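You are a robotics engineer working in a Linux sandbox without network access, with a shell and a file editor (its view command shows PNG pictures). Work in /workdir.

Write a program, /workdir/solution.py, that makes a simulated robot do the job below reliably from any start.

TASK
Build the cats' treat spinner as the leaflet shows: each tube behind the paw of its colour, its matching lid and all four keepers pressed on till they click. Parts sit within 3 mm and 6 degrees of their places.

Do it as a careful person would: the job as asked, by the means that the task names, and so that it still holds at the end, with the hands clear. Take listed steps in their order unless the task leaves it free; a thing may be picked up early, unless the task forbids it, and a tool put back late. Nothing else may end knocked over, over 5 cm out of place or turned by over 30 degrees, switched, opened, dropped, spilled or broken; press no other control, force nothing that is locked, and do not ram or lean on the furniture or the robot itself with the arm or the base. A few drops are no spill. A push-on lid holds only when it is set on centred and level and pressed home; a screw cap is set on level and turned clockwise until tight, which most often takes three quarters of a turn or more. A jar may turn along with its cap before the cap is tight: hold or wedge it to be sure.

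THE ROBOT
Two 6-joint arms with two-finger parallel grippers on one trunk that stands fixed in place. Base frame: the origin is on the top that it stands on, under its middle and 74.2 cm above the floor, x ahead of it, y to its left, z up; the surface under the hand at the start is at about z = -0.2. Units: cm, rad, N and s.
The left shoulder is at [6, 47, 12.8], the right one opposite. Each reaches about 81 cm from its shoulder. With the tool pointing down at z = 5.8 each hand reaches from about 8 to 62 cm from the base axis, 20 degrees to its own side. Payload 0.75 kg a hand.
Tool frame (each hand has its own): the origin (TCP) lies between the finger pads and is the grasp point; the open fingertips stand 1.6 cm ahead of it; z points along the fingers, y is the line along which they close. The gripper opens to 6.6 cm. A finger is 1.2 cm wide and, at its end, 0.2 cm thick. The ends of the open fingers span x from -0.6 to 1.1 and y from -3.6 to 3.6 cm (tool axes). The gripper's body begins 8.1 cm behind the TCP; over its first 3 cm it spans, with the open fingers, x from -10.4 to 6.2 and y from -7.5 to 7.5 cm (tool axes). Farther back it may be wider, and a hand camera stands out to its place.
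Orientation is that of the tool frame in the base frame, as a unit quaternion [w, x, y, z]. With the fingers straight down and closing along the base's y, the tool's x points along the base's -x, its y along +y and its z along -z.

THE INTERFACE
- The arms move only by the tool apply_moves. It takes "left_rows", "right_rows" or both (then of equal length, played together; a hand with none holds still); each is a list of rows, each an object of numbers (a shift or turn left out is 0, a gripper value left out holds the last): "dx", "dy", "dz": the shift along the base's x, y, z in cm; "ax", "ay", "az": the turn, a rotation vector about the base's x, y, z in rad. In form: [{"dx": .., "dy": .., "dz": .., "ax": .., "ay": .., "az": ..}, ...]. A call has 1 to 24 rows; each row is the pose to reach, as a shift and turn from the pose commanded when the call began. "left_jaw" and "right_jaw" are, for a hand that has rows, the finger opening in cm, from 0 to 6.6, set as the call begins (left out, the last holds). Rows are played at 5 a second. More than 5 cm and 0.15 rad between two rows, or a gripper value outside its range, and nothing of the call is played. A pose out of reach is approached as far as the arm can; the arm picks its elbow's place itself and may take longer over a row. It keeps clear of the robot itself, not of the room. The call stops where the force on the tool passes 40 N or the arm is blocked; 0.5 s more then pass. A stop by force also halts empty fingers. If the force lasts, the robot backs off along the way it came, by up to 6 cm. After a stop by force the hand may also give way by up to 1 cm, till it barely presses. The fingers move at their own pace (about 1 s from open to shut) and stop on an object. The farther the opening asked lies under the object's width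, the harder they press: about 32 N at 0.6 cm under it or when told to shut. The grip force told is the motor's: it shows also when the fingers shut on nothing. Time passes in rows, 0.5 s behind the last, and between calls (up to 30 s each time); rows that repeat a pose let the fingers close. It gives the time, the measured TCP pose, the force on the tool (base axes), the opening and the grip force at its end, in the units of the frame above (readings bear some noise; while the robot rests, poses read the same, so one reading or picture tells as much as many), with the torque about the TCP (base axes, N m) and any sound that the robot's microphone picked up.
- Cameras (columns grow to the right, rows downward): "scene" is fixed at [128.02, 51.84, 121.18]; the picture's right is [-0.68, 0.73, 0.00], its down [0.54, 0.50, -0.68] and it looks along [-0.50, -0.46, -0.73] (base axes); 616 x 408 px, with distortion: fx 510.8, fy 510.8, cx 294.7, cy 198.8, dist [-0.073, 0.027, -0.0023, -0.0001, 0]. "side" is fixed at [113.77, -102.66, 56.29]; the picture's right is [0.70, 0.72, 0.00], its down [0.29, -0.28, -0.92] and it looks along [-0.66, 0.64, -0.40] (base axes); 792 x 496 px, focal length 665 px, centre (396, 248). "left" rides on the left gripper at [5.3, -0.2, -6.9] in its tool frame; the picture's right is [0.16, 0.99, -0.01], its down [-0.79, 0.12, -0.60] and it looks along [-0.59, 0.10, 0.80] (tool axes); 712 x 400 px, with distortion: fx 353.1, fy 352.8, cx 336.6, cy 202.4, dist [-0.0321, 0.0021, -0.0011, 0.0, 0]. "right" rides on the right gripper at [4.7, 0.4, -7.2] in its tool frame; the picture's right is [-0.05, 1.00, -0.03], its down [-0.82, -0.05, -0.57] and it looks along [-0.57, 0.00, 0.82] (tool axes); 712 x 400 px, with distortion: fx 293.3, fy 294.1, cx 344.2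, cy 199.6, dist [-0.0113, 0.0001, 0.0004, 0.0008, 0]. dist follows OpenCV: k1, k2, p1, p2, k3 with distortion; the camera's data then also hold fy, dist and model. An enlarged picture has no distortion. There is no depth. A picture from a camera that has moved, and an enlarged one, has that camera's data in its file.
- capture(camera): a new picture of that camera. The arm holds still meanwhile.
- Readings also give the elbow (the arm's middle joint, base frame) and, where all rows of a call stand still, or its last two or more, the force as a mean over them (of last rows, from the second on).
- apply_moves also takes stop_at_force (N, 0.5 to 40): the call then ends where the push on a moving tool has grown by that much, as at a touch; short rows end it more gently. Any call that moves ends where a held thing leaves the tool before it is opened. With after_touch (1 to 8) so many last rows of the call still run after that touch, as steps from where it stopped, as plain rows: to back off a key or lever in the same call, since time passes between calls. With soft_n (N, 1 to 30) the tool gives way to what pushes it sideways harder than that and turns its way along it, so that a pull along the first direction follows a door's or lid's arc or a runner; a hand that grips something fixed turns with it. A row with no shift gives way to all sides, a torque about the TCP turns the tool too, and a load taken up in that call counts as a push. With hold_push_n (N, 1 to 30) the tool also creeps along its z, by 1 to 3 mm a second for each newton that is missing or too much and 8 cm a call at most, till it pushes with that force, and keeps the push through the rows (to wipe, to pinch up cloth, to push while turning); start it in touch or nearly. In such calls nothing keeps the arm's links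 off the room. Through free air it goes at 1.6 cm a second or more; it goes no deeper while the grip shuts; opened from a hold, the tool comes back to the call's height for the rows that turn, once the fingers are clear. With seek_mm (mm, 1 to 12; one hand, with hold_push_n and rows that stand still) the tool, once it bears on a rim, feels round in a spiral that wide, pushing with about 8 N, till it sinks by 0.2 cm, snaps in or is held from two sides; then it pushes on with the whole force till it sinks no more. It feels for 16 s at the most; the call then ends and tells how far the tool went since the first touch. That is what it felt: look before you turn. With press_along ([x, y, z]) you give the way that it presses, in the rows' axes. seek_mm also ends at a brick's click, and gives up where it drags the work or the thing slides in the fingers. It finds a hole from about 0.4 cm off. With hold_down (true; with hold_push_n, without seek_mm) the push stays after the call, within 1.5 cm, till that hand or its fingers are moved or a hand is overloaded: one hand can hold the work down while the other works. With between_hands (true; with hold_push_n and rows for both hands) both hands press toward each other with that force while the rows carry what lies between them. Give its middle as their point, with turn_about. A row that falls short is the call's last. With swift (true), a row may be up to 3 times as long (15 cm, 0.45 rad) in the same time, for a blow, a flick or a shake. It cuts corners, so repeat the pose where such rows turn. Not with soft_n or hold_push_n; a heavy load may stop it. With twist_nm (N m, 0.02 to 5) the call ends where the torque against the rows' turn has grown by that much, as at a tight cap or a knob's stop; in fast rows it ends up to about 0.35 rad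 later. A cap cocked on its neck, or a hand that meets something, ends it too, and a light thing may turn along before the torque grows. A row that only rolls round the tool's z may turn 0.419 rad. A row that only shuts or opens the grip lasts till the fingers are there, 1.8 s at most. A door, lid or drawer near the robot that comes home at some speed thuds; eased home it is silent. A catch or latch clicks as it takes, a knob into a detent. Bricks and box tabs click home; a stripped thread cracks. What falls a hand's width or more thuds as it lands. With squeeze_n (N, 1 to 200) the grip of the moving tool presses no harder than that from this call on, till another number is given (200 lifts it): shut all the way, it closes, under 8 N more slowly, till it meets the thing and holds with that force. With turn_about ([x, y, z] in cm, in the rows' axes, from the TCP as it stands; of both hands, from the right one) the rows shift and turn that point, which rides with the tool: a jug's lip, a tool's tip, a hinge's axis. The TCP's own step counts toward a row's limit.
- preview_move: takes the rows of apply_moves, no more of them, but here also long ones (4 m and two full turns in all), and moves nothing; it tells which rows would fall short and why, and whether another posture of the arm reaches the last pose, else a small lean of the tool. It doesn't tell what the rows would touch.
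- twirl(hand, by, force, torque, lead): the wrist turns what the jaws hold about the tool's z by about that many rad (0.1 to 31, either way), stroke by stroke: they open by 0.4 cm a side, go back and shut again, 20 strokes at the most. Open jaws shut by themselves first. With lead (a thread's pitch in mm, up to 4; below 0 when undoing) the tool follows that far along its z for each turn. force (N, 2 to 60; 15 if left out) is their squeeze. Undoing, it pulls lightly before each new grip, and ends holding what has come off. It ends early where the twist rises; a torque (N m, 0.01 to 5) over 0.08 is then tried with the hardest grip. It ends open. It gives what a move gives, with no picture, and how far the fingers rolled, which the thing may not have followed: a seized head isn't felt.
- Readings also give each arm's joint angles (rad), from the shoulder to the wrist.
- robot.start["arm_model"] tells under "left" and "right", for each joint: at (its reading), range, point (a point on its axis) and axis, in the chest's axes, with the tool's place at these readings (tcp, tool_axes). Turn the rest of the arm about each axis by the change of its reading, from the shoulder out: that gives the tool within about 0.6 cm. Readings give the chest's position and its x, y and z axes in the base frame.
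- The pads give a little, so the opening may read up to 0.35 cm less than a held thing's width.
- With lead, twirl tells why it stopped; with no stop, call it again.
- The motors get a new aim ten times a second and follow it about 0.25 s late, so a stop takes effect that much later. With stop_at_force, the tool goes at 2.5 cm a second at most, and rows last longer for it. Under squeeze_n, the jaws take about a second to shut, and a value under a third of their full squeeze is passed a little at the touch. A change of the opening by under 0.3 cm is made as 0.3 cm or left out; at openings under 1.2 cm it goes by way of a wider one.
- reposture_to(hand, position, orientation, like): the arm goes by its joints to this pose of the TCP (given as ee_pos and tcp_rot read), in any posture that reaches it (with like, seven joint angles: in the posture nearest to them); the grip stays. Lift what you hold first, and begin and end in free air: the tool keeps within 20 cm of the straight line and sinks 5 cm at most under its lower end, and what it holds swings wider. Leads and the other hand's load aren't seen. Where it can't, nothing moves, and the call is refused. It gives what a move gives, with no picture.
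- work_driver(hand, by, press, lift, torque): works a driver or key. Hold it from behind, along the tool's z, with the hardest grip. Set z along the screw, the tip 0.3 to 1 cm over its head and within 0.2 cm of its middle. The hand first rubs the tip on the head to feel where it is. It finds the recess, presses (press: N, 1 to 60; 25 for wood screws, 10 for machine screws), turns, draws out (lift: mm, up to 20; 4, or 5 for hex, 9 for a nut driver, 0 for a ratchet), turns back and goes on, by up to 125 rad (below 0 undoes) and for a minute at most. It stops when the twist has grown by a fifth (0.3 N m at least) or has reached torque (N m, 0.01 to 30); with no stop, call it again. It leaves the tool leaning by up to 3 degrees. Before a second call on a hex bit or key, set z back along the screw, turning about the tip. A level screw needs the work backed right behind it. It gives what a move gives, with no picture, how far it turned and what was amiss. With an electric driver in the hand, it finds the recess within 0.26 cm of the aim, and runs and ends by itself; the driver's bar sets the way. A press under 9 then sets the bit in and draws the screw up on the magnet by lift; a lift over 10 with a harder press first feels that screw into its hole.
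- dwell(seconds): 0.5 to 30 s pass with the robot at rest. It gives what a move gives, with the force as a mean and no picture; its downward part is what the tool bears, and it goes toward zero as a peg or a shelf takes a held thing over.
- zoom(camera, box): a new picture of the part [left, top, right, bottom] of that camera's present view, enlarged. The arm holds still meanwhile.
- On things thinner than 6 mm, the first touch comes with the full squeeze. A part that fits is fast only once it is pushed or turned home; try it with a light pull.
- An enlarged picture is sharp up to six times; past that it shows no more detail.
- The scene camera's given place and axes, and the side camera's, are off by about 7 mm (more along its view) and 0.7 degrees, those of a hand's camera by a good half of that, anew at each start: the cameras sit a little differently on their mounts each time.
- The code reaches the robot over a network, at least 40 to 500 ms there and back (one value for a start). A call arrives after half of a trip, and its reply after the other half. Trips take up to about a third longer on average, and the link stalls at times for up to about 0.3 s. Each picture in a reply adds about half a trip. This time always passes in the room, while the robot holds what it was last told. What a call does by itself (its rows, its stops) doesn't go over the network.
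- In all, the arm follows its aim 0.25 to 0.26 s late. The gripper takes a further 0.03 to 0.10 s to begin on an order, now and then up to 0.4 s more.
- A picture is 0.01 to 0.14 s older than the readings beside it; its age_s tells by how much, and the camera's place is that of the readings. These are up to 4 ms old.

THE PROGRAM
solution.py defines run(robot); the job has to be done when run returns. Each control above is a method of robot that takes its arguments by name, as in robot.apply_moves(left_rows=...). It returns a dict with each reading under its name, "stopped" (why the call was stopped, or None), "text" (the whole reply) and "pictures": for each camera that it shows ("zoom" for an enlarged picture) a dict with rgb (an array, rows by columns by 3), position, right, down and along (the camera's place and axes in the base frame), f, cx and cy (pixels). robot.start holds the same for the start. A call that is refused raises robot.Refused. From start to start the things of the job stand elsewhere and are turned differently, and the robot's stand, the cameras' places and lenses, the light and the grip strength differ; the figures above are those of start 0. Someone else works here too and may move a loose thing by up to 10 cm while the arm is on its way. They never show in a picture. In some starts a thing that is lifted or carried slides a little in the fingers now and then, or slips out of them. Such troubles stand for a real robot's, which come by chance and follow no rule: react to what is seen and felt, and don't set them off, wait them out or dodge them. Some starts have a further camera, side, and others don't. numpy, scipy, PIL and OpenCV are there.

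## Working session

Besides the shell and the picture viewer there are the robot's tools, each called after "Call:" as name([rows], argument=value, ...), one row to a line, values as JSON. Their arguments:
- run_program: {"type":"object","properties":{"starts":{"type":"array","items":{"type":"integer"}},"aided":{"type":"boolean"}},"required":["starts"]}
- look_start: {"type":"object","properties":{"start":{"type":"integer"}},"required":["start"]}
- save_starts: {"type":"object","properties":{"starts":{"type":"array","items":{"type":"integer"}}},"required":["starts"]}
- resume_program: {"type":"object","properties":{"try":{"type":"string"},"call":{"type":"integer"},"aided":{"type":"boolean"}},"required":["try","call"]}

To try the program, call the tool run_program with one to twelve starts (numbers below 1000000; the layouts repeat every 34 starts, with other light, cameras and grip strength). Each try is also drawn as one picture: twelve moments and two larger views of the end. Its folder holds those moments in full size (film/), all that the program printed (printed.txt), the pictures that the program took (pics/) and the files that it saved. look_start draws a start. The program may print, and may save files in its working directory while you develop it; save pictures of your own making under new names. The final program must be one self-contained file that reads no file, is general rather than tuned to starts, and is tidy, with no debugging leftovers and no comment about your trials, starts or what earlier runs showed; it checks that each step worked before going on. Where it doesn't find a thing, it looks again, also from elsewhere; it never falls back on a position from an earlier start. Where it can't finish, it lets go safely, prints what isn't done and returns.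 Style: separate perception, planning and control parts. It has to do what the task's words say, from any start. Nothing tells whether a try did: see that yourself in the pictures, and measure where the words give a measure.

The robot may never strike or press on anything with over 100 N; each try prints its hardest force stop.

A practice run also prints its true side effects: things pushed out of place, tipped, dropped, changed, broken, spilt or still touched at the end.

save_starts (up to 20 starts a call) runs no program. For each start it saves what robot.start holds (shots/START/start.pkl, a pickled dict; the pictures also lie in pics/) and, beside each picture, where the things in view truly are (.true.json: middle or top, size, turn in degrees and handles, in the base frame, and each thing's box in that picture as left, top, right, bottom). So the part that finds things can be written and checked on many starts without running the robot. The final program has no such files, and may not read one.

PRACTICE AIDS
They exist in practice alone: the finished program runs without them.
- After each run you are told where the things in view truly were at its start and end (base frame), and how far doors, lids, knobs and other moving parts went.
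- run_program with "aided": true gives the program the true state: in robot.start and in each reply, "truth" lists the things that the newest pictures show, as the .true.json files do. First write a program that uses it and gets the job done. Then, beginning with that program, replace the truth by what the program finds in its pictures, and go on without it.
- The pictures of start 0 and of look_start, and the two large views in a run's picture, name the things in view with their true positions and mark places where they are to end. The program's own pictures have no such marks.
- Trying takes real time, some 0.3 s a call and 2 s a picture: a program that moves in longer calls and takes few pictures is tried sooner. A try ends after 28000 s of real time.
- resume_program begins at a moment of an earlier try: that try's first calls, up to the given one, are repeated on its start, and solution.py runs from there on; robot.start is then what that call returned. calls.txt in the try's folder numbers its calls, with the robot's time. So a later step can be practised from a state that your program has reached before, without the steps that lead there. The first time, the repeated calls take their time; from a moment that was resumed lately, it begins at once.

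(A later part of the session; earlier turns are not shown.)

```bash
cd /workdir; cat src/40_scene*
```

```text
# ======================================================================================
# Perception: the scene
# ======================================================================================

PLAIN = {"board": 0.6, "tray": 0.4}  # the merit of a thing that is plainly seen


class Trouble(Exception):
    """A step did not work out."""


def disc(centre, reach, heights=(0,)):
    return np.array([np.r_[centre[:2], z] + reach * turn(Z * k * np.pi / 6)[0]
                     for k in range(12) for z in heights])


def spun(local, centre, span=360, step=10):
    """A pose, turned about the vertical in steps of degrees and put over a point."""
    return [pose((*centre[:2], 0), turn(Z * angle * DEG)) @ local
            for angle in np.arange(-span / 2, span / 2, step)]


class Scene:
    """Where everything is, as far as the pictures have shown it."""

    def __init__(self, robot):
        self.hands = {side: Hand(robot, side) for side in SHOULDERS}
        self.cameras = [Camera(robot, name) for name in ("scene", "side")
                        if name in robot.start["pictures"]]
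        self.table = Frame()
        self.table.believe(pose(-0.4 * Z), 0.5 * Z, 0)
        for camera in self.cameras:
            camera.believe(camera.local, 0.8, 0.011)
        self.things, self.lost, self.board, self.trays = [], [], None, {}

    def of_kind(self, *kinds):
        return [thing for thing in self.things if thing.kind in kinds]

    @property
    def holder(self):
        return next((hand for hand in self.hands.values() if hand.held), None)

    @property
    def limbs(self):
        return [body for hand in self.hands.values() for body in hand.bodies]

    @property
    def landmarks(self):
        """The things that stand still and whose shapes are known exactly."""
        return [thing for thing in self.of_kind("board", "tray", *RESTS)
                if self.table in thing.lineage()]

    @property
    def loose_parts(self):
        return [part for part in self.of_kind(*RESTS) if part.parent is self.table]

    def lose(self, part):
        """Takes a part off the list, and keeps in mind where it was last."""
        if self.holder and self.holder.held is part:
            self.holder.held = None
        part.attach(self.table, part.world)
        self.things.remove(part)
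        self.lost.append(part)

    def far_views(self, points):
        return [camera.view(points, self.limbs) for camera in self.cameras]

    def floor(self, places):
        """How high over the table a part would lie at these places."""
        heights = np.zeros(np.shape(places)[:-1])
        for thing in self.of_kind("board", "tray"):
            over = np.all(np.abs(thing.own(places)[..., :2]) < thing.shape.high[:2], axis=-1)
            heights[over] = thing.size * (BOARD_TOP if thing is self.board else TRAY_FLOOR)
        return heights

    def look(self, hand, points, loose):
        """Fits the loose things, the hand and what it holds to new pictures of a place."""
        far, close = self.far_views(points), [hand.camera.view(blinds=self.limbs)]
        marks, held = self.landmarks, [hand.held] if hand.held else []
        frames = [*loose, hand.grip, hand.tool, *self.cameras]
        needed = [body for body in loose + held if body.kind != "tray"]

        def fit():
            for frame in loose:
                align(far, [b for b in marks if frame in b.lineage()], self.things, frame, 600)
            align(close, marks, self.things, hand.tool)
            align(far + close, held, self.things, hand.grip, 1000)
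            refine(far + close, marks + held, self.things, frames, (5.0, 2.5, 1.2))
            return np.array([support(far + close, body, self.things)[0] for body in needed])

        shares = fit()
        if np.any(shares < 0.72):
            narrow = [(frame.local, frame.fitted_cov) for frame in frames]
            for frame in [*loose, hand.grip]:
                frame.local, frame.cov = frame.mean, 12 * frame.cov
            wide = fit()
            if wide.sum() > shares.sum() + 0.1:
                DEV.note('  WIDE', shares, wide)
                shares = wide
            else:
                for frame, kept in zip(frames, narrow):
                    frame.local, frame.fitted_cov = kept
        found, weights = np.transpose([support(close, body, self.things) for body in marks])
        DEV.looked(self, hand, far + close, loose, found, weights)
        for body, share in zip(needed, shares):
            if share < 0.33 and self.board not in body.lineage()[1:]:
                raise Trouble(f"the {body.kind} is not seen where it should be")
        if found @ weights > 0.4 * weights.sum() + 5:
            hand.learn()


class Surveyor:
    """Finds the things of a scene as they are laid out."""

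    def __init__(self, scene):
        self.scene, self.views, self.glances = scene, [], []

    def merit(self, views, body):
        """How well the views and glances bear a body out; what is little seen counts for less."""
        share, seen = support(self.with_glances(views), body, self.scene.things + [body])
        return share * seen / (seen + 8)

    def fit(self, views, body, *spreads):
        views, screens = self.with_glances(views), self.scene.things + [body]
        body.believe(body.local, *spreads)
        align(views, [body], screens, body, 600)
        refine(views, [body], screens, [body])
        return body

    def with_glances(self, views):
        return views + [view for view in self.close_views if view not in views]

    def candidates(self, views, model, poses, reach, step, count, tipping=0.0, sizing=0.0):
        """Copies of a model, fitted where the views show something like it."""
        found = []
        for _, local in sweep(views, model, poses, reach, step, count):
            twist = min(0.2, 1.0 / length(model.shape.high[:2]))
            found.append(self.fit(views, model.twin(local), (step, step, tipping),
                                  (tipping, tipping, twist), sizing))
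        return found

    @property
    def close_views(self):
        return [view for _, view in self.glances]

    def is_free(self, body):
        """Whether a body has its place to itself."""
        others = [thing for thing in self.scene.of_kind("board", *RESTS) if thing is not body]
        return all(thing.distance(body.skin()).min() > -0.25 < body.distance(thing.skin()).min()
                   and length(thing.centre - body.centre) > 1.2 for thing in others)

    def adopt(self, views, candidates, least):
        """Adds the best of the candidates to the scene, if it is good enough."""
        merits = {body: self.merit(views, body) for body in candidates
                  if body not in self.scene.things and self.is_free(body)}
        best = max(merits, key=merits.get, default=None)
        DEV.note('adopt', candidates and candidates[0].kind, np.sort(list(merits.values()))[::-1][:3], best and best.place)
        if best is None or merits[best] < least:
            return None
        self.scene.things.append(best)
        return best

    def adjust(self):
        """Makes the cameras, the table's height and the things agree with each other."""
        scene, bodies = self.scene, self.scene.landmarks
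        for body in bodies:
            if body.kind in RESTS:
                body.size, tipping = scene.board.size, 0.06 if body.kind == "keeper" else 0.004
                body.believe(body.local, (3, 3, 0.06), (tipping, tipping, 0.1))
            else:
                body.believe(body.local, (3, 3, 0.02), 0.1 * Z, 0.03)
        refine(self.views + self.close_views, bodies, scene.things,
               [scene.table, *scene.cameras, *bodies, *(hand.tool for hand, _ in self.glances)])

    def find_board(self, middle):
        """Seeks the board in each fixed camera, then brings the cameras into line on it."""
        scene, found = self.scene, []
        for view, size in itertools.product(scene.far_views(disc(middle, 38)), (0.96, 1.04)):
            model = Body("board", board_shape(), parent=scene.table, size=size)
            poses = spun(rest(0), middle, step=5)
            found += [(self.merit([view], trial), trial, view.frame)
                      for trial in self.candidates([view], model, poses, 30, 0.6, 3, sizing=0.03)]
        merit, board, best = max(found, key=lambda entry: entry[0])
        if merit < 0.35:
            return False
        self.views = scene.far_views(disc(board.place, 17))
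        for camera in scene.cameras:
            if camera is not best:
                camera.believe(camera.mean, 1.2, 0.016)
                align(self.views, [board], [board], camera, 3000)
                camera.cov /= 2
        turned = board.twin(board.local @ rest(0, Z, 180))
        scene.board = self.adopt(self.views, [board, turned], 0)
        self.adjust()
        return True

    def find_tray(self, side):
        scene, found = self.scene, []
        middle = scene.board.place + 4 * X + 32 * np.sign(SHOULDERS[side]) * Y
        views = scene.far_views(disc(middle, 32))
        holders = side == "right"
        for size in [scene.board.size] if holders else np.linspace(0.93, 1.07, 6):
            model = Body("tray", tray_shape(holders), parent=scene.table, size=size)
            poses = spun(rest(0), middle, 360 if holders else 90, 3)
            found += self.candidates(views, model, poses, 20, 0.6, 6 if holders else 2, sizing=0.01)
        scene.trays[side] = self.adopt(views, found, 0.1)
        if not scene.trays[side]:
            raise Trouble(f"the {side} tray is not to be seen")
        return scene.trays[side]

    def find_leaflet(self):
        middle = self.scene.board.place - 20 * X
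        views = self.scene.far_views(disc(middle, 40, (0, 25)))
        model = Body("leaflet", leaflet_shape(), parent=self.scene.table)
        poses = spun(rest(0), middle, 90, 4)
        self.adopt(views, self.candidates(views, model, poses, 28, 1.0, 6, sizing=0.04), 0.1)

    def lacking(self, sides=tuple(KIT)):
        """A model for each part of the kit that the scene does not hold."""
        scene = self.scene
        return [model for side in sides for kind, shape, number in KIT[side]
                for model in [Body(kind, shape, parent=scene.table, size=scene.board.size)]
                * (number - sum(part.shape.tone == shape.tone for part in scene.of_kind(kind)))]

    def find_standing(self, side, views, least):
        """Seeks the lacking parts as they are laid out: standing on their tray."""
        tray, lacking, found = self.scene.trays[side], self.lacking([side]), {}
        for model in lacking:
            if model not in found:
                poses = model.resting(RESTS[model.kind][0], (*tray.place[:2], tray.size * TRAY_FLOOR), 15)
                found[model] = self.candidates(
                    views, model, poses, 16, 0.25, 4 if side == "left" else 18,
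                    tipping=0.06 if model.kind == "keeper" else 0.01)
            self.adopt(views, found[model], least)

    def tray_views(self, side):
        place = self.scene.trays[side].place
        return self.scene.far_views(np.r_[disc(place, 17), disc(place, 10, (14,))])

    def begin(self):
        """Finds what the fixed cameras show."""
        if not any(self.find_board(WORK_CENTRE + shift * Y) for shift in (0, -25, 25)):
            raise Trouble("the board is not to be seen")
        for side in KIT:
            self.find_tray(side)
            views = self.tray_views(side)
            self.views += views
            self.adjust()
            self.find_standing(side, views, 0.3)
            self.adjust()
        self.find_leaflet()

    def glance(self, hand):
        """Adds what a hand's camera shows from where it is."""
        twin = hand.frozen()
        view = twin.camera.view(blinds=twin.fingers)
        for tries in (5000, 1500):
            align([view], self.scene.landmarks, self.scene.things, twin.tool, tries)
        refine([view], self.scene.landmarks, self.scene.things, [twin.tool])
        self.glances.append((twin, view))

    def complete(self):
        """Checks and sharpens the survey with the glances, and fixes the cameras' poses."""
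        scene = self.scene
        self.adjust()
        for part in scene.of_kind(*RESTS):
            share, seen = support(self.close_views, part, scene.things)
            if self.merit(self.views, part) < 0.4 or (share < 0.4 and seen > 10):
                DEV.note('WEED', part.kind, part.place, share, seen)
                scene.things.remove(part)
        for side in KIT:
            if self.lacking([side]):
                self.find_standing(side, self.tray_views(side), 0.38)
        self.adjust()
        DEV.drawn(scene, self.views + self.close_views, 'survey')
        for camera in scene.cameras:
            camera.believe(camera.local, 0.05, 0.0004)
        for hand, view in self.glances:
            shares, weights = np.transpose([support([view], b, scene.things) for b in scene.landmarks])
            DEV.note('glance', hand.side, shares @ weights / weights.sum(), weights.sum(), hand.tool.offset()[:6] * [1, 1, 1, 57, 57, 57])
            if shares @ weights > 0.4 * weights.sum() + 5:
                hand.learn()
        paws = self.read_paws()
        self.views, self.glances = [], []
        return paws

    def read_paws(self):
        """The paws' colours along the board, told apart by how much redder than green they are."""
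        board, redness = self.scene.board, np.zeros(3)
        spots = np.array(list(itertools.product(*[np.linspace(-1.2, 1.2, 9)] * 2, [BOARD_TOP])))
        stickers = carry(board.world, board.size * np.array(
            [spots + ((k - 1) * PITCH, PAW_ROW, 0) for k in range(3)]))
        for view in self.views + self.close_views:
            points, eye = stickers.reshape(-1, 3), view.world[:3, 3]
            hidden = np.any([body.hides(points, eye) for body in self.scene.things], axis=0)
            if view in self.close_views:
                hidden |= np.any([body.hides(points, eye) for body in view.blinds], axis=0)
            shown = (view.shows(points) & ~hidden).reshape(3, -1)
            tint = (view.colours(points) @ (1, -1, 0)).reshape(3, -1)
            redness += np.sum(shown * (tint - np.median(tint[shown] if shown.any() else 0)), axis=1)
        DEV.note('paws', redness)
        return [("teal", "yellow", "orange")[rank] for rank in redness.argsort().argsort()]


class Searcher(Surveyor):
    """Finds things again that have been moved, dropped or shifted in the fingers."""

    def views_of(self, thing):
        """Pictures that show the thing: earlier ones if there are, else new ones."""
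        scene = self.scene
        views = {view.frame: view for view in self.views if view.shows(thing.skin()).mean() > 0.9}
        if len(views) == len(scene.cameras):
            return list(views.values())
        self.views += scene.far_views(np.r_[disc(thing.place, 19), disc(thing.place, 12, (16,))])
        return self.views[-len(scene.cameras):]

    def follow_base(self, base):
        """Brings the board or a tray up to date, however far it has been pushed."""
        scene, views = self.scene, self.views_of(base)
        if self.merit(views, self.fit(views, base, (0.3, 0.3, 0), 0.03 * Z)) > PLAIN[base.kind]:
            return
        views, k = scene.far_views(disc(base.place, 30)), scene.things.index(base)
        scene.things.remove(base)
        poses = spun(rest(base.local[2, 3]), base.place, step=4)
        found = self.candidates(views, base.twin(base.local), poses, 14, 0.6, 6)
        best = max([base, *found], key=lambda body: self.merit(views, body) + 0.04 * (body is base))
        DEV.note('follow', base.kind, difference(base.local, best.local), self.merit(views, best))
        base.local = best.local
        scene.things.insert(k, base)

    def check(self):
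        """Looks at everything again, and gives up the parts that are no longer where they were."""
        scene, self.views, self.glances = self.scene, [], []
        for base in scene.of_kind("board", "tray"):
            self.follow_base(base)
        for part in [thing for thing in scene.landmarks if thing.kind in RESTS]:
            views = self.views_of(part)
            if part.parent is scene.table:
                trial = self.fit(views, part, (0.3, 0.3, 0.05), (0.03, 0.03, 0.1))
                gone = self.merit(views, trial) < 0.45
            else:
                shares, seen = np.transpose([support([view], part, scene.things) for view in views])
                gone = shares.max() < 0.25 and seen.sum() > 30
            if gone:
                DEV.note('GONE', part.kind, part.place, self.merit(views, part))
                scene.lose(part)

    def find_held(self, hand):
        """Seeks the pose of a part that has slid or swung between the fingers."""
        scene, part, start, found = self.scene, hand.held, hand.grip.local, []
        views = [*scene.far_views(disc(part.centre, 9, part.centre[2] + np.array([-8, 8]))),
                 hand.camera.view(blinds=scene.limbs)]
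        down = -hand.tool.world[2, :3]
        for angle, sag in itertools.product(range(-80, 81, 16), (0, 1.5)):
            hand.grip.believe(shifted(start, sag * down) @ rest(0, Y, angle), (0.6, 0.1, 0.6), 0.12)
            align(views, [part], scene.things, hand.grip, 600)
            refine(views, [part], scene.things, [hand.grip])
            found.append((self.merit(views, part) - abs(angle) / 1000, hand.grip.local))
        merit, best = max(found, key=lambda entry: entry[0])
        hand.grip.local = best if merit > 0.4 else start
        DEV.note('held', merit, to_twist(inverse(start) @ best))

    def polish(self, views, body):
        """Fits copies from scattered starts, since the body may lean on something."""
        random, top = np.random.default_rng(0), self.merit(views, body)
        for _ in range(16):
            centre = pose(body.size * (body.shape.low + body.shape.high) / 2)
            step = from_twist(random.normal(0, np.repeat((0.4, 0.2), 3)))
            trial = self.fit(views, body.twin(body.local @ centre @ step @ inverse(centre)), 0.5, 0.15)
            if self.merit(views, trial) > top and self.is_free(trial):
                body, top = trial, self.merit(views, trial)
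        return body

    def find_astray(self, model, middle, guesses):
        """Seeks a part round a place, however it lies, and in some likely poses."""
        scene = self.scene
        views = scene.far_views(disc(middle, 17, (0, 14)))
        found = [self.fit(views, model.twin(inverse(scene.table.world) @ guess), 0.2, 0.05)
                 for guess in guesses]
        floors = np.unique(scene.floor([disc(middle, reach) for reach in (0, 7, 14)]))
        for floor, way in itertools.product(floors, RESTS[model.kind]):
            poses = model.resting(way, (*middle[:2], floor), 20 if model.kind in PRESSED else 10)
            for group in filter(None, (views, self.close_views[-1:])):
                found += self.candidates(group, model, poses, 15, 0.35, 3, tipping=0.1)
        found = sorted(filter(self.is_free, found), key=lambda body: -self.merit(views, body))
        found = [self.polish(views, body) for body in found[:3]]
        best = max(found, key=lambda body: self.merit(views, body), default=None)
        DEV.note('astray', [round(self.merit(views, body), 2) for body in found])
        if best is None or self.merit(views, best) < 0.35:
            return None
        centre = pose(best.size * (best.shape.low + best.shape.high) / 2)
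        around = best.centre + 2.5 * (best.skin() - best.centre)
        views = scene.far_views(around) + [hand.camera.view(around, hand.fingers) for hand, _ in self.glances[-1:]]
        found = [self.fit(views, best.twin(best.local @ centre @ rest(0, X, angle) @ inverse(centre)), 0.15, 0.06)
                 for angle in (0, 180)]
        part = self.adopt(views, found, 0.45)
        DEV.note('FOUND', part and (part.place, lean(part.world) / DEG, DEV.true(scene, part)), [self.merit(views, b) for b in found]); DEV.drawn(scene, views, 'astray')
        return part
```

```bash
cd /workdir; cat src/20_shapes* src/35_robot*
```

```text
# ======================================================================================
# The things: their shapes at size 1 (the kit's true size is measured on the board)
# ======================================================================================

COLOURS = ("teal", "orange", "yellow")
TONES = ("any", "dark", "pale", "wood") + COLOURS
HUES = {  # middle of the hue and half its width in degrees, least saturation
    "wood": (30, 22, 0.25), "teal": (172, 40, 0.27), "orange": (20, 14, 0.45),
    "yellow": (55, 13, 0.45)}

BOARD_SIZE, BOARD_TOP, SOCKET_FLOOR, PITCH, PAW_ROW = (27.0, 13.0), 2.6, 0.86, 7.0, -4.28
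UPRIGHT_SIZE, SLOT_WIDTH, SLOT_DEPTH = (1.4, 3.6, 13.0), 0.95, 2.8
TUBE_RADIUS, TUBE_HEIGHT, AXLE_HEIGHT, PIN_RADIUS = 1.85, 10.0, 6.6, 0.4
CAP_SIZE, TONGUE_SIZE = (2.0, 4.2, 1.3), (1.2, 0.84, 1.6)
LID_RADIUS, LID_HEIGHT, LID_DEPTH = 2.23, 1.3, 0.95
TRAY_SIDE, TRAY_FLOOR = 29.0, 0.53


def board_shape():
    shape = Shape("wood", 0.6)
    for cut in ((0, 2, 0), (2, 0, 0), (0.8, 0.8, 0)):
        shape.block(Z * BOARD_TOP / 2, np.r_[BOARD_SIZE, BOARD_TOP] - cut)
    shape.outline(Z * BOARD_TOP, BOARD_SIZE, 1.3)
    for k in range(4):
        shape.outline(((k - 1.5) * PITCH, 0, BOARD_TOP), (1.5, 3.67), kind="hole", step=0.45)
    for k in range(3):
        shape.outline(((k - 1) * PITCH, PAW_ROW, BOARD_TOP + 0.02), (3.46, 3.46), 0.4,
                      kind="print", tone="pale")
    return shape.finish()


def upright_shape():
    """The origin is under the foot; x runs through the slot."""
    shape = Shape("wood", 0.45)
    thick, wide, high = UPRIGHT_SIZE
    floor, bevel, prong = high - SLOT_DEPTH, 0.18, (wide - SLOT_WIDTH) / 2
    shape.block(Z * floor / 2, (thick, wide, floor))
    shape.outline((0, 0, 0), (thick, wide), up=-Z)
    for face in (X, -X):
        bottom = face * thick / 2 + Z * floor
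        shape.line(bottom - Y * SLOT_WIDTH / 2, bottom + Y * SLOT_WIDTH / 2, (face, Z), step=0.3)
    for end in (Y, -Y):
        shape.block(end * (wide - prong) / 2 + Z * (floor + SLOT_DEPTH / 2 - 0.05),
                    (thick, prong, SLOT_DEPTH - 0.1))
        outer, inner = end * wide / 2 + Z * high, end * (SLOT_WIDTH / 2 + bevel) + Z * high
        shape.line(outer - X * thick / 2, outer + X * thick / 2, (end, Z), step=0.3)
        shape.line(inner - X * thick / 2, inner + X * thick / 2, (Z, unit(Z - end)), weight=0.5)
        for face in (X, -X):
            corner = face * (thick / 2 - 0.05) + end * (wide / 2 - 0.05)
            shape.line(corner, corner + Z * high, (face, end), radius=0.05)
            cheek = face * thick / 2 + end * SLOT_WIDTH / 2
            shape.line(cheek + Z * floor, cheek + Z * (high - bevel), (face, -end))
            shape.line(inner + face * thick / 2, outer + face * thick / 2, (face, Z), step=0.3)
    return shape.finish()


def tube_shape(colour):
    """The origin is in the middle of the axle, which runs along x."""
    shape = Shape(colour, 0.45)
    mouth = Z * (TUBE_HEIGHT - AXLE_HEIGHT)
    shape.cylinder(-Z * AXLE_HEIGHT, mouth, TUBE_RADIUS)
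    shape.ring(mouth, Z, 1.55, hole=True)
    shape.step = 0.28
    for out in (X, -X):
        shape.cylinder(out * TUBE_RADIUS, out * 2.65, 0.7, (False, True))
        shape.cylinder(out * 2.65, out * 3.45, PIN_RADIUS, (False, True), tone="any")
    return shape.finish()


def keeper_shape():
    """The origin is where the tongue leaves the cap; y runs along the cap."""
    shape = Shape("dark", 0.3)
    shape.box(Z * CAP_SIZE[2] / 2, CAP_SIZE, 0.32)
    shape.box(-Z * (TONGUE_SIZE[2] / 2 - 0.15), np.add(TONGUE_SIZE, 0.3 * Z), 0.2)
    return shape.finish()


def lid_shape(colour):
    """The origin is in the middle of the open underside."""
    shape = Shape(colour, 0.4)
    shape.cylinder((0, 0, 0), Z * (LID_HEIGHT - 0.08), LID_RADIUS, (False, False))
    shape.ring(Z * 0.02, -Z, LID_RADIUS - 0.05)
    shape.ring(Z * (LID_HEIGHT - 0.02), Z, LID_RADIUS - 0.05)
    shape.ring(Z * LID_HEIGHT, Z, 0.63, hole=True)
    shape.ring(Z * 0, -Z, 1.98, hole=True)
    return shape.finish()


def tray_shape(holders):
    shape, side = Shape("wood", 1.2), TRAY_SIDE
    shape.block(Z * (TRAY_FLOOR - 0.1) / 2, (side - 0.3, side - 0.3, TRAY_FLOOR - 0.1))
    for out in (X, Y, -X, -Y):
        along = np.cross(Z, out)
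        crest, half = out * (side / 2 - 0.28) + Z * 1.2, along * (side / 2 - 1)
        shape.block(out * (side / 2 - 0.28) + Z * 0.7, np.abs(0.4 * out + side * along) + Z * 1.4)
        for face in (out, -out):
            shape.line(crest - half, crest + half, (Z, face), radius=0.28, weight=0.25)
    if holders:
        for y in (-9.6, -3.2, 3.2, 9.6):
            for x, size in ((-5.55, (4.6, 2.4, 1.8)), (5.97, (1.9, 2.2, 1.6))):
                shape.box(np.array([x, y, 0.5 + size[2] / 2]), size, 0.1, weight=0.25)
    return shape.finish()


def leaflet_shape():
    """The origin is under the middle of the front edge; the leaflet faces along x."""
    shape = Shape("pale", 2.0)
    rise = np.array([-12.6, 0, 25.2])
    up, front = unit(rise), unit(np.cross(Y, rise))
    shape.hull([corner + 20 * out for corner in (0 * X, rise, -18.4 * X) for out in (Y, -Y)])
    shape.line(rise - 20 * Y, rise + 20 * Y, (front, 0.01 * up - front))
    shape.line(0.2 * Z - 20 * Y, 0.2 * Z + 20 * Y, (front, -0.01 * up - front))
    for out in (Y, -Y):
        shape.line(20 * out, 20 * out + rise, (front, 0.01 * out - front))
    return shape.finish()


def basket_shape():
    shape = Shape("pale", 2.0)
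    shape.block(Z * 5.5, (31, 23, 11))
    shape.outline(Z * 11, (31, 23), 2.5, kind="print")
    shape.outline(Z * 0.3, (31.2, 23.2), 2.5, up=-Z, radius=0.0, weight=0.5)
    return shape.finish()


FINGER_TIP, WIDEST = 1.6, 6.6
PAD = 1.0 * Z


def finger_shape(side):
    """In tool axes, with the origin moved along y to the fingertip's inner face."""
    shape = Shape("dark", 0.25)
    mirror = np.array([1, side, 1])
    sections = (  # z, then x near the camera, x away from it and y of the inner and outer face
        (FINGER_TIP, (0.5, -0.5, 0.0), (0.5, -0.5, 0.15)),
        (-3.4, (2.05, -2.33, 0.5), (1.52, -2.0, 2.35)),
        (-4.9, (2.85, -2.85, 0.65), (2.75, -2.8, 2.8)),
        (-6.1, (2.8, -2.85, 0.75), (2.8, -2.85, 2.85)),
        (-7.6, (2.1, -2.1, 0.75), (2.1, -2.1, 2.85)))
    loops = [np.array([(face[k], face[2], z) for k in (0, 1) for face in faces]) * mirror
             for z, *faces in sections]
    for front, back in zip(loops, loops[1:]):
        shape.hull(np.r_[front, back])
    between = np.linspace(loops[0], loops[1], 7)
    shape.skin.extend(between[1:-1].reshape(-1, 3))
    near_in, near_out, far_in, _ = loops[0]
    shape.line(near_out, between[4, 1], (unit(X + 0.3 * Z), unit(side * Y + 0.45 * Z)))
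    shape.line(far_in, between[5, 2], (unit(0.3 * Z - X), -side * Y))
    shape.line(far_in, near_in, (Z, -side * Y), step=0.15)
    shape.line(near_in, near_out, (Z, X), step=0.1)
    return shape.finish()


def palm_shape(lens):
    """The rail, the housings, the wrist and the hand camera behind its lens, in tool axes."""
    shape = Shape("dark", 0.55)
    for centre, size in (((0, 0, -9.1), (4.4, 15, 3)), ((-0.6, 0, -12.2), (6, 5.4, 4)),
                         ((-7, 0, -12), (7, 5.4, 4.4)), ((0, 0, -18), (5.4, 5.6, 8))):
        shape.block(np.array(centre, float), size)
    shape.block(carry(lens, -1.45 * Z), (1.7, 1.7, 1.7), lens[:3, :3])
    return shape.finish()


def link_shape(root, end):
    """A link as a wedge between two sections, each given as least x, most x, half width and z."""
    shape = Shape("dark", 1.2)
    loops = [[(x, y * half, z) for x in (low, (low + high) / 2, high) for y in (-1, 0, 1)]
             for low, high, half, z in (root, end)]
    shape.hull(np.vstack(loops))
    shape.skin.extend(np.linspace(*loops, 11)[1:-1].reshape(-1, 3))
    return shape.finish()


TRUNK = Body("trunk", link_shape((-10, 10, 12, 0), (-10, 10, 12, 70)))
LINK_SHAPES = {1: link_shape((-8, -4, 4.5, -32), (-7.5, 2.2, 5, 2.3)),
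               2: link_shape((-2, 2, 4.8, -32), (-2.3, 2.3, 3, 2))}


def rest(height, axis=X, angle=0):
    return pose(height * Z, turn(axis * angle * DEG))


RESTS = {  # how each kind of part can lie on a floor: first as in the spinner, next on its side
    "upright": [rest(0), rest(0.7, Y, 90), rest(1.8, X, 90)],
    "tube": [rest(AXLE_HEIGHT), rest(TUBE_RADIUS, X, 90), rest(TUBE_HEIGHT - AXLE_HEIGHT, X, 180)],
    "keeper": [rest(TONGUE_SIZE[2]), rest(1.0, Y, 90), rest(1.35, X, 45), rest(1.3, X, 180),
               rest(2.1, X, 90)],
    "lid": [rest(0), rest(LID_RADIUS, X, 90), rest(LID_HEIGHT, X, 180)]}
PRESSED = ("keeper", "lid")
SYMMETRY = {"board": 1, "upright": 2, "tube": 2, "keeper": 2, "lid": 24}
KIT = {  # kind, shape and number of the parts that are laid out on each side of the board
    "right": [("upright", upright_shape(), 4), ("keeper", keeper_shape(), 4)],
    "left": [(kind, shape(colour), 1) for kind, shape in (("tube", tube_shape), ("lid", lid_shape))
             for colour in COLOURS]}
# ======================================================================================
# Perception: the robot's cameras and hands
# ======================================================================================

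def camera_pose(picture):
    axes = np.c_[picture["right"], picture["down"], picture["along"]]
    return pose(picture["position"], Rotation.from_matrix(axes).as_matrix())


class Camera(Frame):
    def __init__(self, robot, name, parent=None):
        self.robot, self.name, self.data = robot, name, robot.start["pictures"][name]
        super().__init__(camera_pose(self.data), parent)

    def view(self, points=None, blinds=()):
        """Takes a picture, enlarged as far as it still holds the points."""
        extent = np.array(self.data["rgb"].shape[1::-1], float)
        box = np.r_[0, 0, extent]
        if points is not None:
            seen = carry(inverse(self.world), points)
            rays = seen[:, :2] / np.maximum(seen[:, 2:], 1)
            rays *= 1 + self.data.get("dist", [0])[0] * np.minimum(dots(rays, rays), 0.6)[:, None]
            pixels = np.clip(self.data["f"] * rays + (self.data["cx"], self.data["cy"]), 0, extent)
            low, high = pixels.min(axis=0), pixels.max(axis=0)
            half = extent / 2 * max(*(high - low) / extent, 1 / 6)
            middle = np.clip((low + high) / 2, half, extent - half)
            box = np.r_[middle - half, middle + half]
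        reply = self.robot.zoom(camera=self.name, box=box.round(1).tolist())
        return View(reply["pictures"]["zoom"], self, blinds)


class PoseErrors:
    """Learns, as a Gaussian process over postures, how far a tool lies from its reading."""

    JOINT_OFFSETS = np.repeat((0.007, 0.04), 3)
    STAND_OFFSETS = np.repeat((1.0, 0.008), 3)
    MOUNT_OFFSETS = np.repeat((0.2, 0.004), 3)
    SCALE_ERROR = 0.012
    DRIFT = np.diag([0.08] * 3 + [0.003] * 3) ** 2
    JITTER = np.diag([0.04] * 3 + [0.002] * 3) ** 2

    def __init__(self, side):
        self.side, self.seen, self.errors = side, np.zeros((0, 6)), np.zeros(0)
        self.bases, self.kernel = np.zeros((0, 19)), np.zeros((0, 0))
        self.inverse_kernel = self.kernel
        self.offsets, self.stand, self.mount, self.scale = np.zeros(6), pose(), pose(), 0.0

    def relate(self, joints):
        """The posture's basis, and its error's covariance with itself and with those seen."""
        tool = tool_pose(self.side, joints)
        place, axes = tool[:3, 3], tool[:3, :3]
        stand = np.eye(6)
        stand[:3, 3:] = np.cross(np.eye(3), place - WORK_CENTRE).T
        basis = np.c_[joint_rates(self.side, joints, place) * self.JOINT_OFFSETS,
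                      stand * self.STAND_OFFSETS, np.kron(np.eye(2), axes) * self.MOUNT_OFFSETS,
                      np.r_[place - WORK_CENTRE, 0, 0, 0] * self.SCALE_ERROR]
        nearness = np.exp(-(length(self.seen - joints) / 0.4) ** 2)
        return (basis, basis @ basis.T + self.DRIFT + self.JITTER,
                basis @ self.bases.T + np.kron(nearness, self.DRIFT).reshape(6, -1))

    def expect(self, joints):
        _, own, shared = self.relate(joints)
        gain = shared @ self.inverse_kernel
        return gain @ self.errors, own - gain @ shared.T

    def learn(self, joints, error, cov):
        basis, own, shared = self.relate(joints)
        self.seen, self.errors = np.r_[self.seen, [joints]], np.r_[self.errors, error]
        self.bases = np.r_[self.bases, basis]
        self.kernel = np.block([[self.kernel, shared.T], [shared, own + cov]])
        self.inverse_kernel = np.linalg.inv(self.kernel)
        amounts = self.inverse_kernel @ self.errors @ self.bases
        joint, stand, mount = amounts[:18].reshape(3, 6)
        self.offsets, self.scale = joint * self.JOINT_OFFSETS, amounts[18] * self.SCALE_ERROR
        self.stand = pose(WORK_CENTRE) @ from_twist(stand * self.STAND_OFFSETS) @ pose(-WORK_CENTRE)
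        self.mount = from_twist(mount * self.MOUNT_OFFSETS)

    def tools(self, postures):
        """The true tool poses at many joint readings, by the steady part of the errors."""
        tools = self.stand @ tool_pose(self.side, postures + self.offsets) @ self.mount
        tools[..., :3, 3] += self.scale * (tools[..., :3, 3] - WORK_CENTRE)
        return tools

    def postures(self, tools):
        """The joint readings for many true tool poses, by the steady part of the errors."""
        tools = inverse(self.stand) @ tools @ inverse(self.mount)
        tools[..., :3, 3] -= self.scale * (tools[..., :3, 3] - WORK_CENTRE)
        return solve_joints(self.side, tools) - self.offsets


class Hand:
    """What is known of one arm: its readings, its true pose and what it holds."""

    def __init__(self, robot, side):
        self.side, self.errors, self.tool, self.held = side, PoseErrors(side), Frame(), None
        self.grip = Frame(pose(PAD), self.tool)
        self.fingers = [Body("finger", finger_shape(sign), parent=self.tool, margin=0.1)
                        for sign in (1, -1)]
        self.links = {k: Body("link", shape) for k, shape in LINK_SHAPES.items()}
        self.read(robot.start)
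        self.camera = Camera(robot, side, self.tool)
        self.camera.believe(inverse(self.reading) @ self.camera.local, 0.3, 0.005)
        self.palm = Body("palm", palm_shape(self.camera.local), parent=self.tool)

    @property
    def bodies(self):
        return [*self.fingers, self.palm, *self.links.values()]

    def read(self, reply):
        place, rotation, self.width = (
            reply[f"{self.side}_{name}"] for name in ("ee_pos", "tcp_rot", "grip_width"))
        self.reading = pose(place, Rotation.from_quat(np.roll(rotation, -1)).as_matrix())
        self.joints = solve_joints(self.side, self.reading)
        for finger, sign in zip(self.fingers, (1, -1)):
            finger.local = pose(sign * self.width / 2 * Y)
        frames = link_poses(self.side, self.joints)
        for k, link in self.links.items():
            link.local = frames[k]
        self.predict()

    def predict(self):
        error, cov = self.errors.expect(self.joints)
        self.tool.believe(moved(self.reading, error), 0, 0)
        axes = np.kron(np.eye(2), self.tool.local[:3, :3])
        self.tool.cov[:6, :6] = axes.T @ cov @ axes

    def learn(self):
        """Takes the tool's pose, as just fitted to the pictures, into the model of errors."""
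        axes = np.kron(np.eye(2), self.tool.local[:3, :3])
        self.errors.learn(self.joints, difference(self.reading, self.tool.local),
                          2 * axes @ self.tool.fitted_cov[:6, :6] @ axes.T)

    def frozen(self):
        """A copy that stays as the hand is now, so that its pose can be fitted later."""
        twin = copy.copy(self)
        twin.tool, twin.camera, *twin.fingers = map(copy.copy, [self.tool, self.camera, *self.fingers])
        for frame in [twin.camera, *twin.fingers]:
            frame.parent = twin.tool
        return twin

    def joints_for(self, tool):
        """The joint readings at which the tool truly has this pose."""
        joints = self.errors.postures(tool)
        for _ in range(2):
            joints = solve_joints(self.side, moved(tool, -self.errors.expect(joints)[0]))
        return joints

    def fit_camera(self):
        """Finds how the camera sits on its bracket from where it sees the fingers."""
        views = [self.camera.view()]
        align(views, self.fingers, [], self.camera)
        refine(views, self.fingers, [], [self.camera], (6.0, 3.0, 1.5))
        self.camera.mean, self.camera.cov = self.camera.local, self.camera.fitted_cov
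        self.palm.shape = palm_shape(self.camera.local)
```

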